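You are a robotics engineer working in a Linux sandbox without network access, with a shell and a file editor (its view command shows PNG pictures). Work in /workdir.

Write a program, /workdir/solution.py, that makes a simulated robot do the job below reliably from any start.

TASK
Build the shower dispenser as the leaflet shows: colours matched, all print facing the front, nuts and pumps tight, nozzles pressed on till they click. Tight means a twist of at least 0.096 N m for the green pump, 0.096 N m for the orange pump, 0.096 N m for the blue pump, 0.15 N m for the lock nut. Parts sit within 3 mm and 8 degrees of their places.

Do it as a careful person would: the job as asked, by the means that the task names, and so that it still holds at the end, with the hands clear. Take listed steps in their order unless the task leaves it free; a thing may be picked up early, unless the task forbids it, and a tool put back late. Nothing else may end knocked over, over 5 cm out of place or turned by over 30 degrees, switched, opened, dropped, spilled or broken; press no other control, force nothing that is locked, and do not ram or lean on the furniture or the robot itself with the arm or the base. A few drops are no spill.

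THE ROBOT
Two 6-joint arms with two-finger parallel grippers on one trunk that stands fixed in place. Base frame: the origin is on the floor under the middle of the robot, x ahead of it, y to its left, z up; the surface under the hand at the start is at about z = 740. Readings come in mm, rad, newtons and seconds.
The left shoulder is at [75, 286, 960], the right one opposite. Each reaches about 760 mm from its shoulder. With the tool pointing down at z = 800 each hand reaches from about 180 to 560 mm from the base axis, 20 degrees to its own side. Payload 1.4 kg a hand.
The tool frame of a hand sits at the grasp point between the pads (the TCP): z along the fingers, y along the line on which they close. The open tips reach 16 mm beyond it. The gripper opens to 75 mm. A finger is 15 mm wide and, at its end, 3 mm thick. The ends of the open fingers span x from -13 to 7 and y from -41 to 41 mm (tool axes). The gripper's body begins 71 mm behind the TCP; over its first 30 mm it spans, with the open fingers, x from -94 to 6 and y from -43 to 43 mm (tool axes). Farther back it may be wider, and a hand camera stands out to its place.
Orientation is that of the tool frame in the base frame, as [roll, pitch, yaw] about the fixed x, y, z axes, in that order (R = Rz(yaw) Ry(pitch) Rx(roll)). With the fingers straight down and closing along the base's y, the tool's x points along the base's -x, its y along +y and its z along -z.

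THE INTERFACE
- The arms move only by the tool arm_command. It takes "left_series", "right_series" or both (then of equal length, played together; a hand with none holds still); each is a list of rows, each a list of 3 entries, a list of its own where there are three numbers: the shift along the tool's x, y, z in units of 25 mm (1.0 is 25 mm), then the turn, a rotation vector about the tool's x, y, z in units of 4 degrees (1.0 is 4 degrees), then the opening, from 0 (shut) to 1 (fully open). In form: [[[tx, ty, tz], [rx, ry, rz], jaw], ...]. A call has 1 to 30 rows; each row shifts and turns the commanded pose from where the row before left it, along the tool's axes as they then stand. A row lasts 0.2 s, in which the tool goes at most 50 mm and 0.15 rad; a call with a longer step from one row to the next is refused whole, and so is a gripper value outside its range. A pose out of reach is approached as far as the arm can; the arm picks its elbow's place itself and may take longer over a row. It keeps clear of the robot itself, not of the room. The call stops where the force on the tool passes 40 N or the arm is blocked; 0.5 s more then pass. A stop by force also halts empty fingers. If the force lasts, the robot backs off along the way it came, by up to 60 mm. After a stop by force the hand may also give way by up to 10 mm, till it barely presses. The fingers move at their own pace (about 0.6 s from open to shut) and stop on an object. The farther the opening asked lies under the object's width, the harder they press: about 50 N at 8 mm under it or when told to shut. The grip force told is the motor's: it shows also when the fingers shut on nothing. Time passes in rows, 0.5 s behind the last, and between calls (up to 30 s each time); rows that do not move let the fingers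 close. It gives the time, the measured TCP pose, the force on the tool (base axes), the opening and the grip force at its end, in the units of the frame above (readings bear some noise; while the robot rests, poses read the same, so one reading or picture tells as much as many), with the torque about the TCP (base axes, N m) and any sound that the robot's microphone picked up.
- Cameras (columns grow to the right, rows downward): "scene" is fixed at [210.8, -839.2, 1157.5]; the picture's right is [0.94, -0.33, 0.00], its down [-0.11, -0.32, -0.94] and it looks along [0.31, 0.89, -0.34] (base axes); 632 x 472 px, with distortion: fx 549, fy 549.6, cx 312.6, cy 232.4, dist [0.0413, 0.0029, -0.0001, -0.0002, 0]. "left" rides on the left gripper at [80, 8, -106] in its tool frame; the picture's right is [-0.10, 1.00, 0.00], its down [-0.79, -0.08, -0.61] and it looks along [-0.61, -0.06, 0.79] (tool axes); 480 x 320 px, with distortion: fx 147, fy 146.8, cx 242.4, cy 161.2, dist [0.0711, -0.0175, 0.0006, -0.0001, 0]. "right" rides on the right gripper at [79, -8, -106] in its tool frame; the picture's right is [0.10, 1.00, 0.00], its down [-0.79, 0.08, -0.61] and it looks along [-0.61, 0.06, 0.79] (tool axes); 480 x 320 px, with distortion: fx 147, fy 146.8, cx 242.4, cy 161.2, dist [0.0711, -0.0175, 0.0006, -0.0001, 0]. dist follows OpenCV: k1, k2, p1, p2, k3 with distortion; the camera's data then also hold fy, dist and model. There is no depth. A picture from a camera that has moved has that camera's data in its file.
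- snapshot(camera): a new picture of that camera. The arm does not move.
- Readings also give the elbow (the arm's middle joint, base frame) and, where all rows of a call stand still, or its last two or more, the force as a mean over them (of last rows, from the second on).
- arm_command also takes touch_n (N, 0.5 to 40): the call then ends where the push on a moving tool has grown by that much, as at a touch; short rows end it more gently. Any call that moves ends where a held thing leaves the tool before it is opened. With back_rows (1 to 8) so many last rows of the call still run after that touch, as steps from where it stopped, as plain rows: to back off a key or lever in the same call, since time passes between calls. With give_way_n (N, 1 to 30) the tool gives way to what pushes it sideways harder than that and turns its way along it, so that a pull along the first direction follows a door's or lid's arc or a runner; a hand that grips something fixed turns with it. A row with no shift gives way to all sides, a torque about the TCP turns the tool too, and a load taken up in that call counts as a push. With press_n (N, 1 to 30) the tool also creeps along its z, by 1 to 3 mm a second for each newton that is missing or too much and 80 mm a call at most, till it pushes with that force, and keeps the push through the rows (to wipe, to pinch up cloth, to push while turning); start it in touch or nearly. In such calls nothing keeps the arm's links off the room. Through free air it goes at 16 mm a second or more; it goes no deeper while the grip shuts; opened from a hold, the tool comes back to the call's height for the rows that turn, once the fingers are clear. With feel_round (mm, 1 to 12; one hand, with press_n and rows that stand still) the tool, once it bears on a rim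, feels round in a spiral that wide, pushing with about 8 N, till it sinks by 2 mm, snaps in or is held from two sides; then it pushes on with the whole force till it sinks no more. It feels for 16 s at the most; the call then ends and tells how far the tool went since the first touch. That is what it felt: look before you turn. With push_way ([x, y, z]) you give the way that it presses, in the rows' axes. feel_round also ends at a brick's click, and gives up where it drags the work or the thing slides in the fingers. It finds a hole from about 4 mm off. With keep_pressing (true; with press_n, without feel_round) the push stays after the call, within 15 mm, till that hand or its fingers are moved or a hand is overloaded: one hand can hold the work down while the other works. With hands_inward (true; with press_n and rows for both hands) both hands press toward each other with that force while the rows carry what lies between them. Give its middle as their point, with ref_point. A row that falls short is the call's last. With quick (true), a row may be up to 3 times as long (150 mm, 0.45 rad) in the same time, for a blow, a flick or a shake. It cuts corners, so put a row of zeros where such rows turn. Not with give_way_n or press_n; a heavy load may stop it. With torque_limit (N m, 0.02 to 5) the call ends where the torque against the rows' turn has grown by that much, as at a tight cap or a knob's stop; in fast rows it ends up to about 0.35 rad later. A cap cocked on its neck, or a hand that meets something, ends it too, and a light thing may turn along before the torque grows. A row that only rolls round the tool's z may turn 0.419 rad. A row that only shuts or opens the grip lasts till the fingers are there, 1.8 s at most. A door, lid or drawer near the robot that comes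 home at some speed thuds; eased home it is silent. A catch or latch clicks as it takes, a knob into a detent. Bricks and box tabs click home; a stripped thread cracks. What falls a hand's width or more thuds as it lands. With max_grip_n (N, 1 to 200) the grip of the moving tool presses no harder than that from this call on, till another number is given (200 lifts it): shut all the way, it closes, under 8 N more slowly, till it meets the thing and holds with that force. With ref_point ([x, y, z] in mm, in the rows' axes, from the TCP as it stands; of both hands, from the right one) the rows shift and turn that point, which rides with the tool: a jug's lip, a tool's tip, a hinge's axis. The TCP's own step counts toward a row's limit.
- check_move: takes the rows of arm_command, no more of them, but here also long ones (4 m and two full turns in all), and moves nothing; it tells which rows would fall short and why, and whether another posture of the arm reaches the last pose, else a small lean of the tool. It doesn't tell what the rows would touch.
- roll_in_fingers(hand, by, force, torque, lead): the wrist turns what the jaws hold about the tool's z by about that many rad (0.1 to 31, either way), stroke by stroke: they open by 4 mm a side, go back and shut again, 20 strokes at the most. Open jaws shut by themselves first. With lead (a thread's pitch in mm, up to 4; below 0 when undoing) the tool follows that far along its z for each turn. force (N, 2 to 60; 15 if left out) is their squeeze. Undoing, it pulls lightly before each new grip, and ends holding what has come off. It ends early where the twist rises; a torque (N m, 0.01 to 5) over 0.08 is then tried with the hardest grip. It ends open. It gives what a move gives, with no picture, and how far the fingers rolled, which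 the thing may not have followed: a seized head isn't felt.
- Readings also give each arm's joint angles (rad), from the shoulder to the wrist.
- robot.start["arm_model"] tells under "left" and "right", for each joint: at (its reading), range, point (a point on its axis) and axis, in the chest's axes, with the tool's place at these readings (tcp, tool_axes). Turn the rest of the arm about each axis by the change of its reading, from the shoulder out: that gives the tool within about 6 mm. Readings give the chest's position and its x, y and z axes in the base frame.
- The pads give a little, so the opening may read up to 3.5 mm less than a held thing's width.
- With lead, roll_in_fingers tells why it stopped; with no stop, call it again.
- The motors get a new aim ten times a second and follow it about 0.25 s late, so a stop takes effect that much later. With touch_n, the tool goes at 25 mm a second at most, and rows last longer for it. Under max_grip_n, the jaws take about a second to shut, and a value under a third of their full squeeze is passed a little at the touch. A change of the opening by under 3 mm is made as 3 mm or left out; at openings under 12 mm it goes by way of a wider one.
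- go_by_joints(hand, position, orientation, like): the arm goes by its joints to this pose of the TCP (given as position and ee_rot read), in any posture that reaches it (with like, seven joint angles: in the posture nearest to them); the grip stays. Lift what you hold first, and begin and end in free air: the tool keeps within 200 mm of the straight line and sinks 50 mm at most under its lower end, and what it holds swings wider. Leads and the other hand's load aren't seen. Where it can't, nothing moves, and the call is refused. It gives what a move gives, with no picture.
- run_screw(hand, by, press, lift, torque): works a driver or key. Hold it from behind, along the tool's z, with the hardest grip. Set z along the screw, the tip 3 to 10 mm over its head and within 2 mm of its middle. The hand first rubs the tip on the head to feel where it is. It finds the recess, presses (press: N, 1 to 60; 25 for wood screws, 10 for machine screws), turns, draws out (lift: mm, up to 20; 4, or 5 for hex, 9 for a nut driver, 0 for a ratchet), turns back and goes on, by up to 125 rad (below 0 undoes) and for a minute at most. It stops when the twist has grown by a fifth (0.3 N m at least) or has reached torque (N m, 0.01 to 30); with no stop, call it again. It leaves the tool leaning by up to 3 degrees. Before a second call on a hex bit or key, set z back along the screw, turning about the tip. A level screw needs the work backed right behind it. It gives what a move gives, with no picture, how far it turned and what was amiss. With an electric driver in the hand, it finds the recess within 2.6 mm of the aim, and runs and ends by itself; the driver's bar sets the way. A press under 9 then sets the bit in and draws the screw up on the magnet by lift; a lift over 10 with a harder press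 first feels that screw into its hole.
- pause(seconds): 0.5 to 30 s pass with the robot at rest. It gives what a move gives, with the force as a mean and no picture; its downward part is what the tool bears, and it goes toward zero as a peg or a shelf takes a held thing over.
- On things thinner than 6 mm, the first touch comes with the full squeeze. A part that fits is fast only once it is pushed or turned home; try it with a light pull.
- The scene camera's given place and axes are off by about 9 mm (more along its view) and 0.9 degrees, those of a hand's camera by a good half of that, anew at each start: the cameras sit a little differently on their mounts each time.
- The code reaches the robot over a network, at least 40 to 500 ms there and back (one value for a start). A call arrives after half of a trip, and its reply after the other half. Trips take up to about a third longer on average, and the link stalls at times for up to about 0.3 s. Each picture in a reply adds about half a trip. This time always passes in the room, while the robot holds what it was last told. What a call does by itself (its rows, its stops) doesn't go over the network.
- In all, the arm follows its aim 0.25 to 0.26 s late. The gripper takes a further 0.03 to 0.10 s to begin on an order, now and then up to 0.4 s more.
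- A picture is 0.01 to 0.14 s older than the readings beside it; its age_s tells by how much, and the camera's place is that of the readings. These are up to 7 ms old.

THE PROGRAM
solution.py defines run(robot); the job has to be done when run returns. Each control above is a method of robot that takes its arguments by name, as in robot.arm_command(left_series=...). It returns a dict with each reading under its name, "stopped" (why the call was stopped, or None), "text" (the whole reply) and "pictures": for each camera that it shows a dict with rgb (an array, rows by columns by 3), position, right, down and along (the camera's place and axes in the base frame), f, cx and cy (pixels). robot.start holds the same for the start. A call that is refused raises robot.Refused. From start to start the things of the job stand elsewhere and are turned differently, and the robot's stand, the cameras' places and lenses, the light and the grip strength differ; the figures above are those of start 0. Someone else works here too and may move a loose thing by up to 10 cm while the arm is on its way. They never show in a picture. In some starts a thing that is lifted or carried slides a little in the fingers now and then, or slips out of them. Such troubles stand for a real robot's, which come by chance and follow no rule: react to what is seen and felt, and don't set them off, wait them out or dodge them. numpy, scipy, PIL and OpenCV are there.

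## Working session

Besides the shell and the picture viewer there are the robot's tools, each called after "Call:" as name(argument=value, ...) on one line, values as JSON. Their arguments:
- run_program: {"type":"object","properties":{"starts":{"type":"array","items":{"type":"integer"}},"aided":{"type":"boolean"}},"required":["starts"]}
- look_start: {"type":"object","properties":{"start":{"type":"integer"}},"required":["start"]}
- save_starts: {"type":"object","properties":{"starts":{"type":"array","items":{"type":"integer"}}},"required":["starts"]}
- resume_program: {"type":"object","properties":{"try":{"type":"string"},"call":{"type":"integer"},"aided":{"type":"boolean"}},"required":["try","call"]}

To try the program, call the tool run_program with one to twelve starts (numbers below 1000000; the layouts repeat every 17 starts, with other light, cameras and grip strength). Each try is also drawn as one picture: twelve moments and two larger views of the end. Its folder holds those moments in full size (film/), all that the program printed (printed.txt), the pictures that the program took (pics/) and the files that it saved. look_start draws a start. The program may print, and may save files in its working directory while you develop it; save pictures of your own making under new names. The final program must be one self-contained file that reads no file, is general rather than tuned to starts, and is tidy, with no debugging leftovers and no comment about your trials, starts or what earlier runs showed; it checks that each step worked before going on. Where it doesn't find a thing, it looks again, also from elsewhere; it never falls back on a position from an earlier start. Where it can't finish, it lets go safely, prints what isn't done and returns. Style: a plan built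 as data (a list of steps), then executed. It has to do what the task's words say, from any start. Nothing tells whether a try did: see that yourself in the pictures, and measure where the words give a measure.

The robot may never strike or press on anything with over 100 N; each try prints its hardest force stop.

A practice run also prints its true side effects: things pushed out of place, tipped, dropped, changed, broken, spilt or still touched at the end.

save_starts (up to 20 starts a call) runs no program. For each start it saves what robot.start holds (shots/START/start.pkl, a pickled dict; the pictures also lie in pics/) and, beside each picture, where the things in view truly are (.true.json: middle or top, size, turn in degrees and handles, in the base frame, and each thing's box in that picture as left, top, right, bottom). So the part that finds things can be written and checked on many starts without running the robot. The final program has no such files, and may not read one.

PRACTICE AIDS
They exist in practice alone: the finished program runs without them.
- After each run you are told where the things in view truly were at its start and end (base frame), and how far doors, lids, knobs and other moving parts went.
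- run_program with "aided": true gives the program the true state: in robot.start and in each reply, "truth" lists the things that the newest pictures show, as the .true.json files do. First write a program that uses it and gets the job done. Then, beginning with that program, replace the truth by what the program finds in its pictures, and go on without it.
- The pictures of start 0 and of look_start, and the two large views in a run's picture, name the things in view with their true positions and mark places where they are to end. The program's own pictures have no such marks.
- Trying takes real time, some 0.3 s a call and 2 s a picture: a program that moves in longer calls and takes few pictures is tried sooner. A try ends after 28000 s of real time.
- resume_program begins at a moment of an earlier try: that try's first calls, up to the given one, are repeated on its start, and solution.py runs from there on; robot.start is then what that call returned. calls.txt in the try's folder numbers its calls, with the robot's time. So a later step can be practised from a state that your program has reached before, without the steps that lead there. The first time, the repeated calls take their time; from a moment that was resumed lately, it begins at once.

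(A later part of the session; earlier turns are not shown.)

View /workdir/v/m.png

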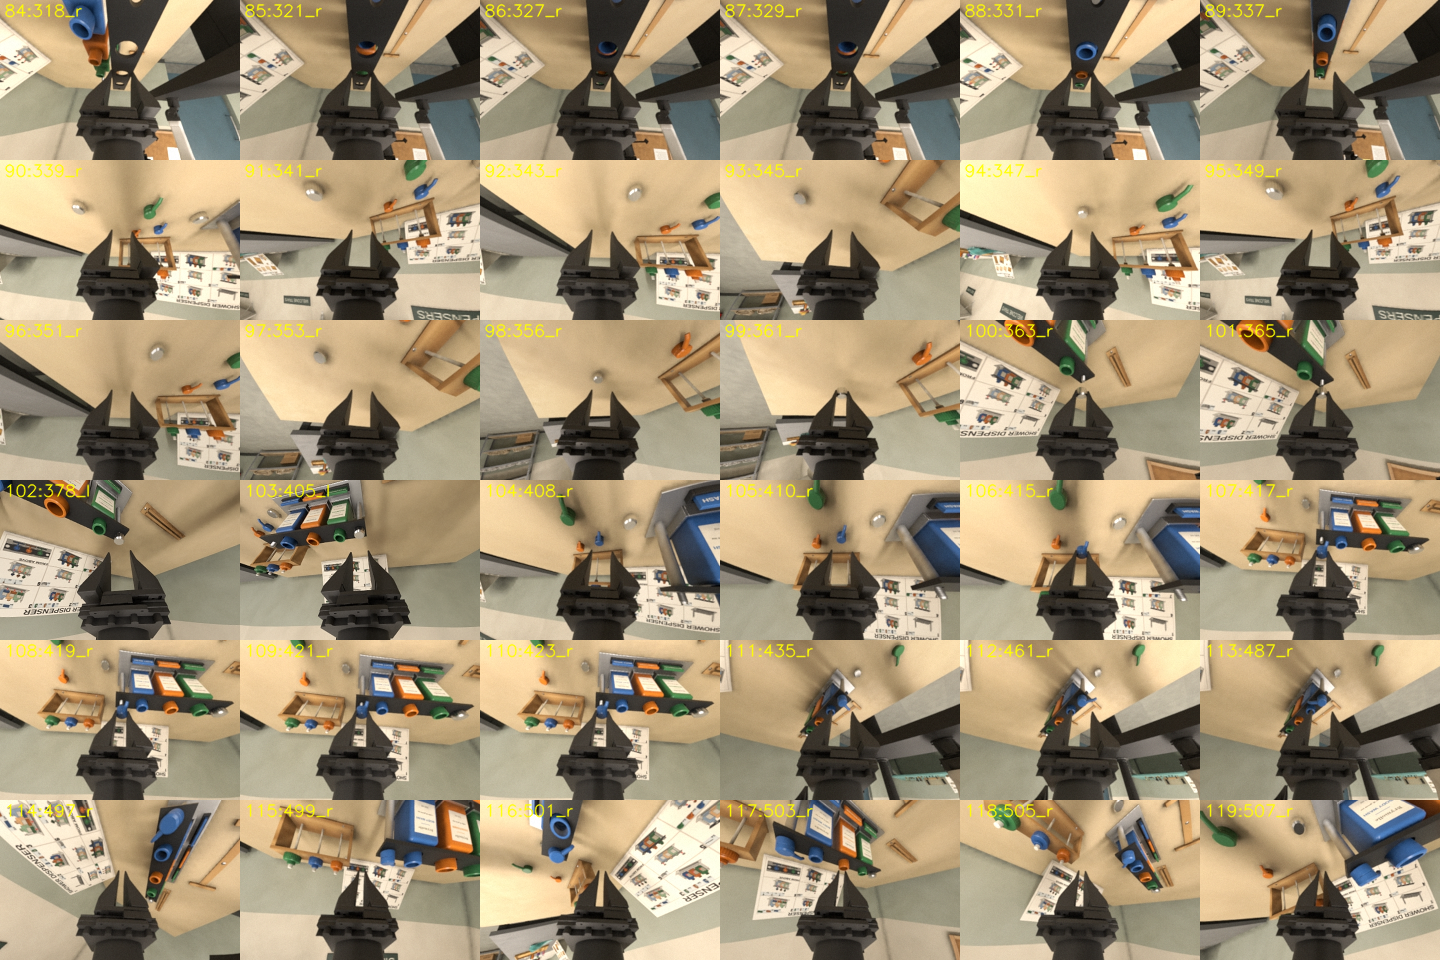

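View /workdir/runs/041_start1134/film.png

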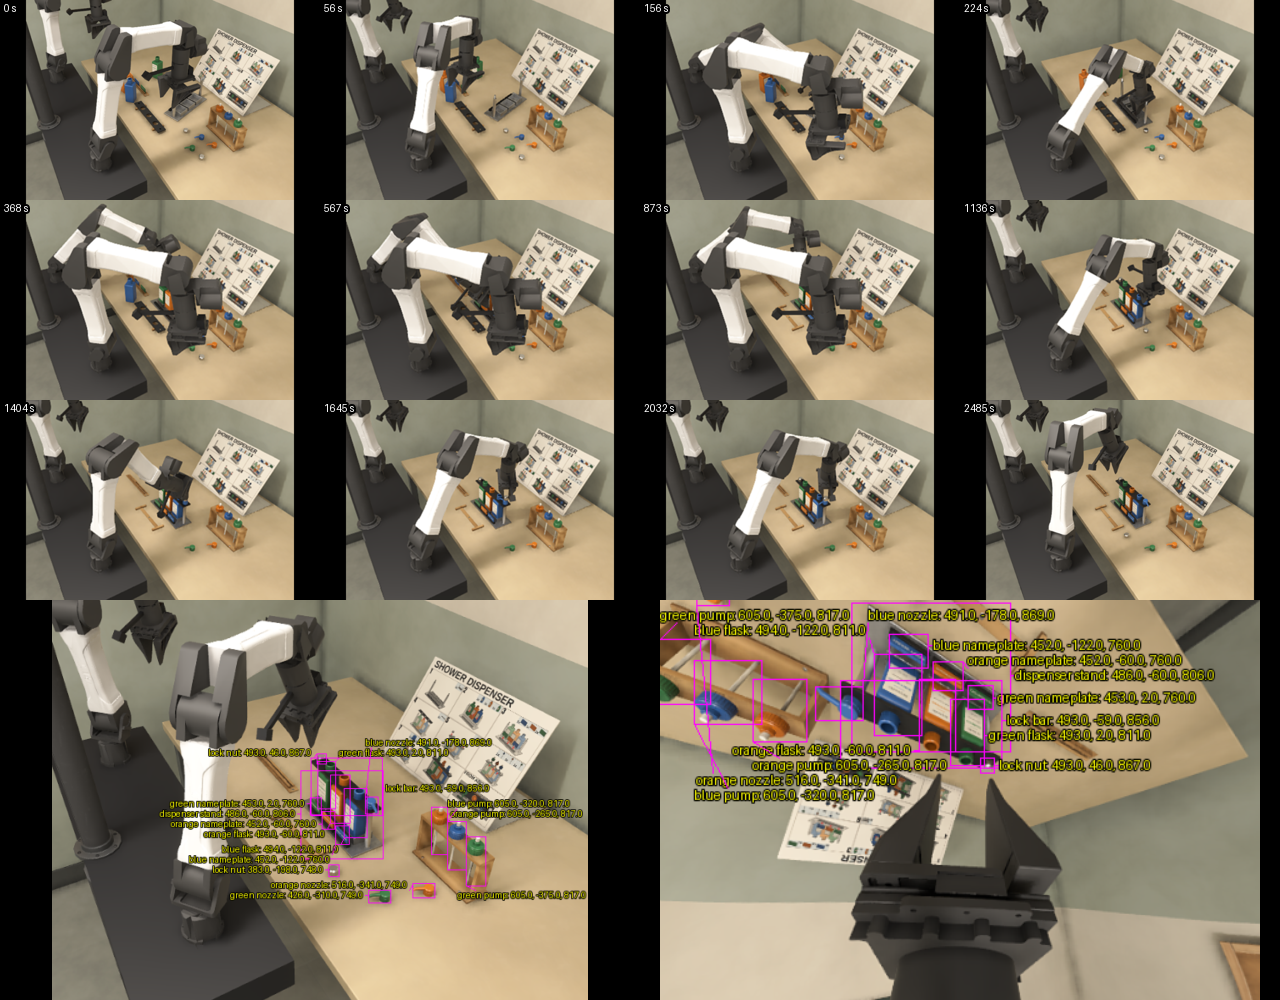

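View /workdir/runs/041_start1135/film.png

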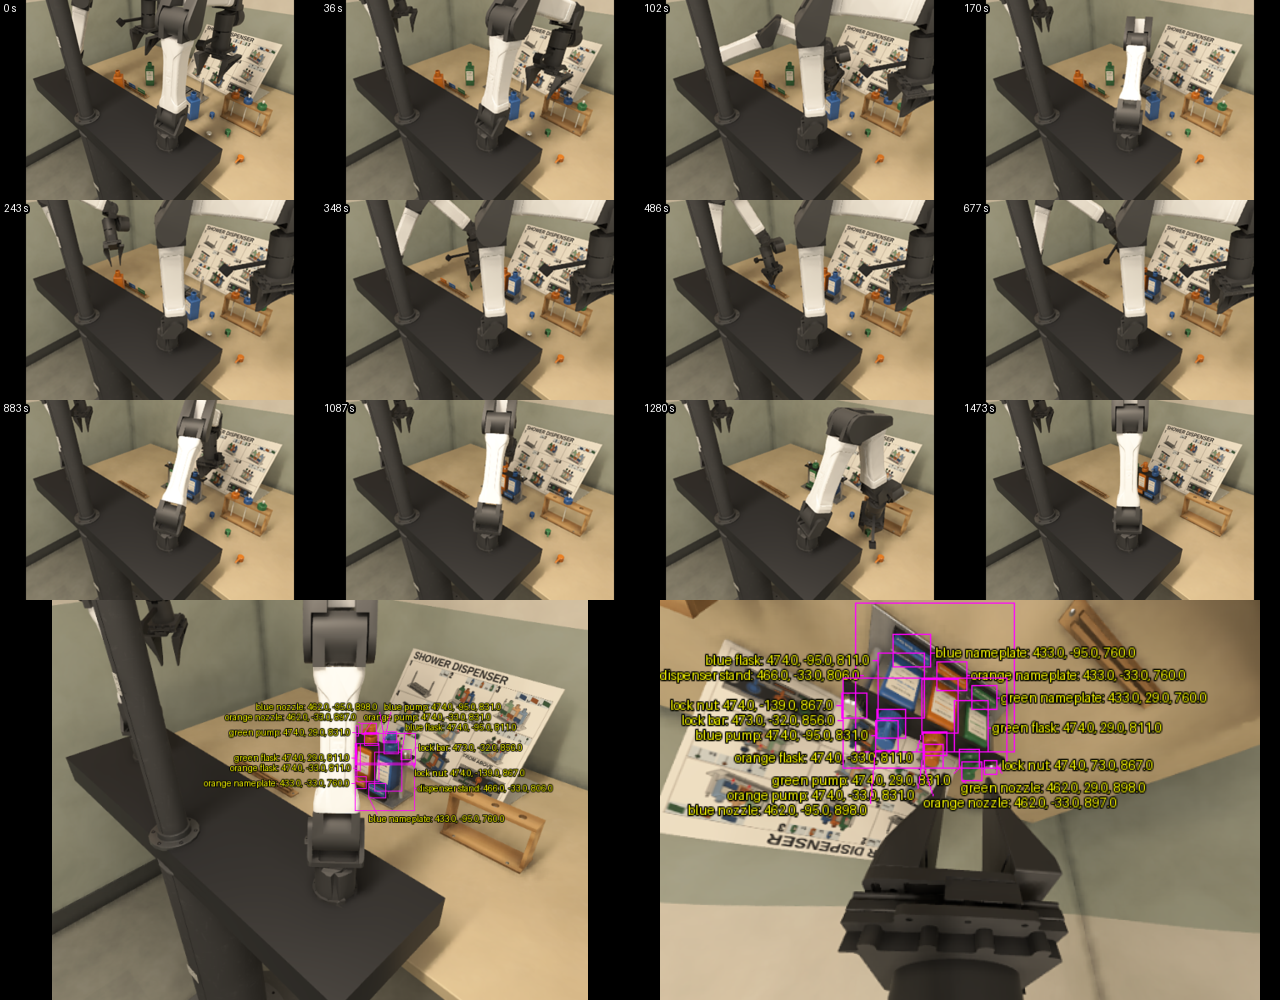

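```bash
cd /workdir; cmp solution.py old/solution_E.py && echo identical; python3 -m py_compile solution.py && echo compiles; wc -l solution.py; grep -nE "open\(|truth|pickle|imwrite|\.save\(" solution.py | head
```

```text
identical
compiles
2625 solution.py
628:    """One arm: its readings, and the errors that lie between them and the truth."""
```

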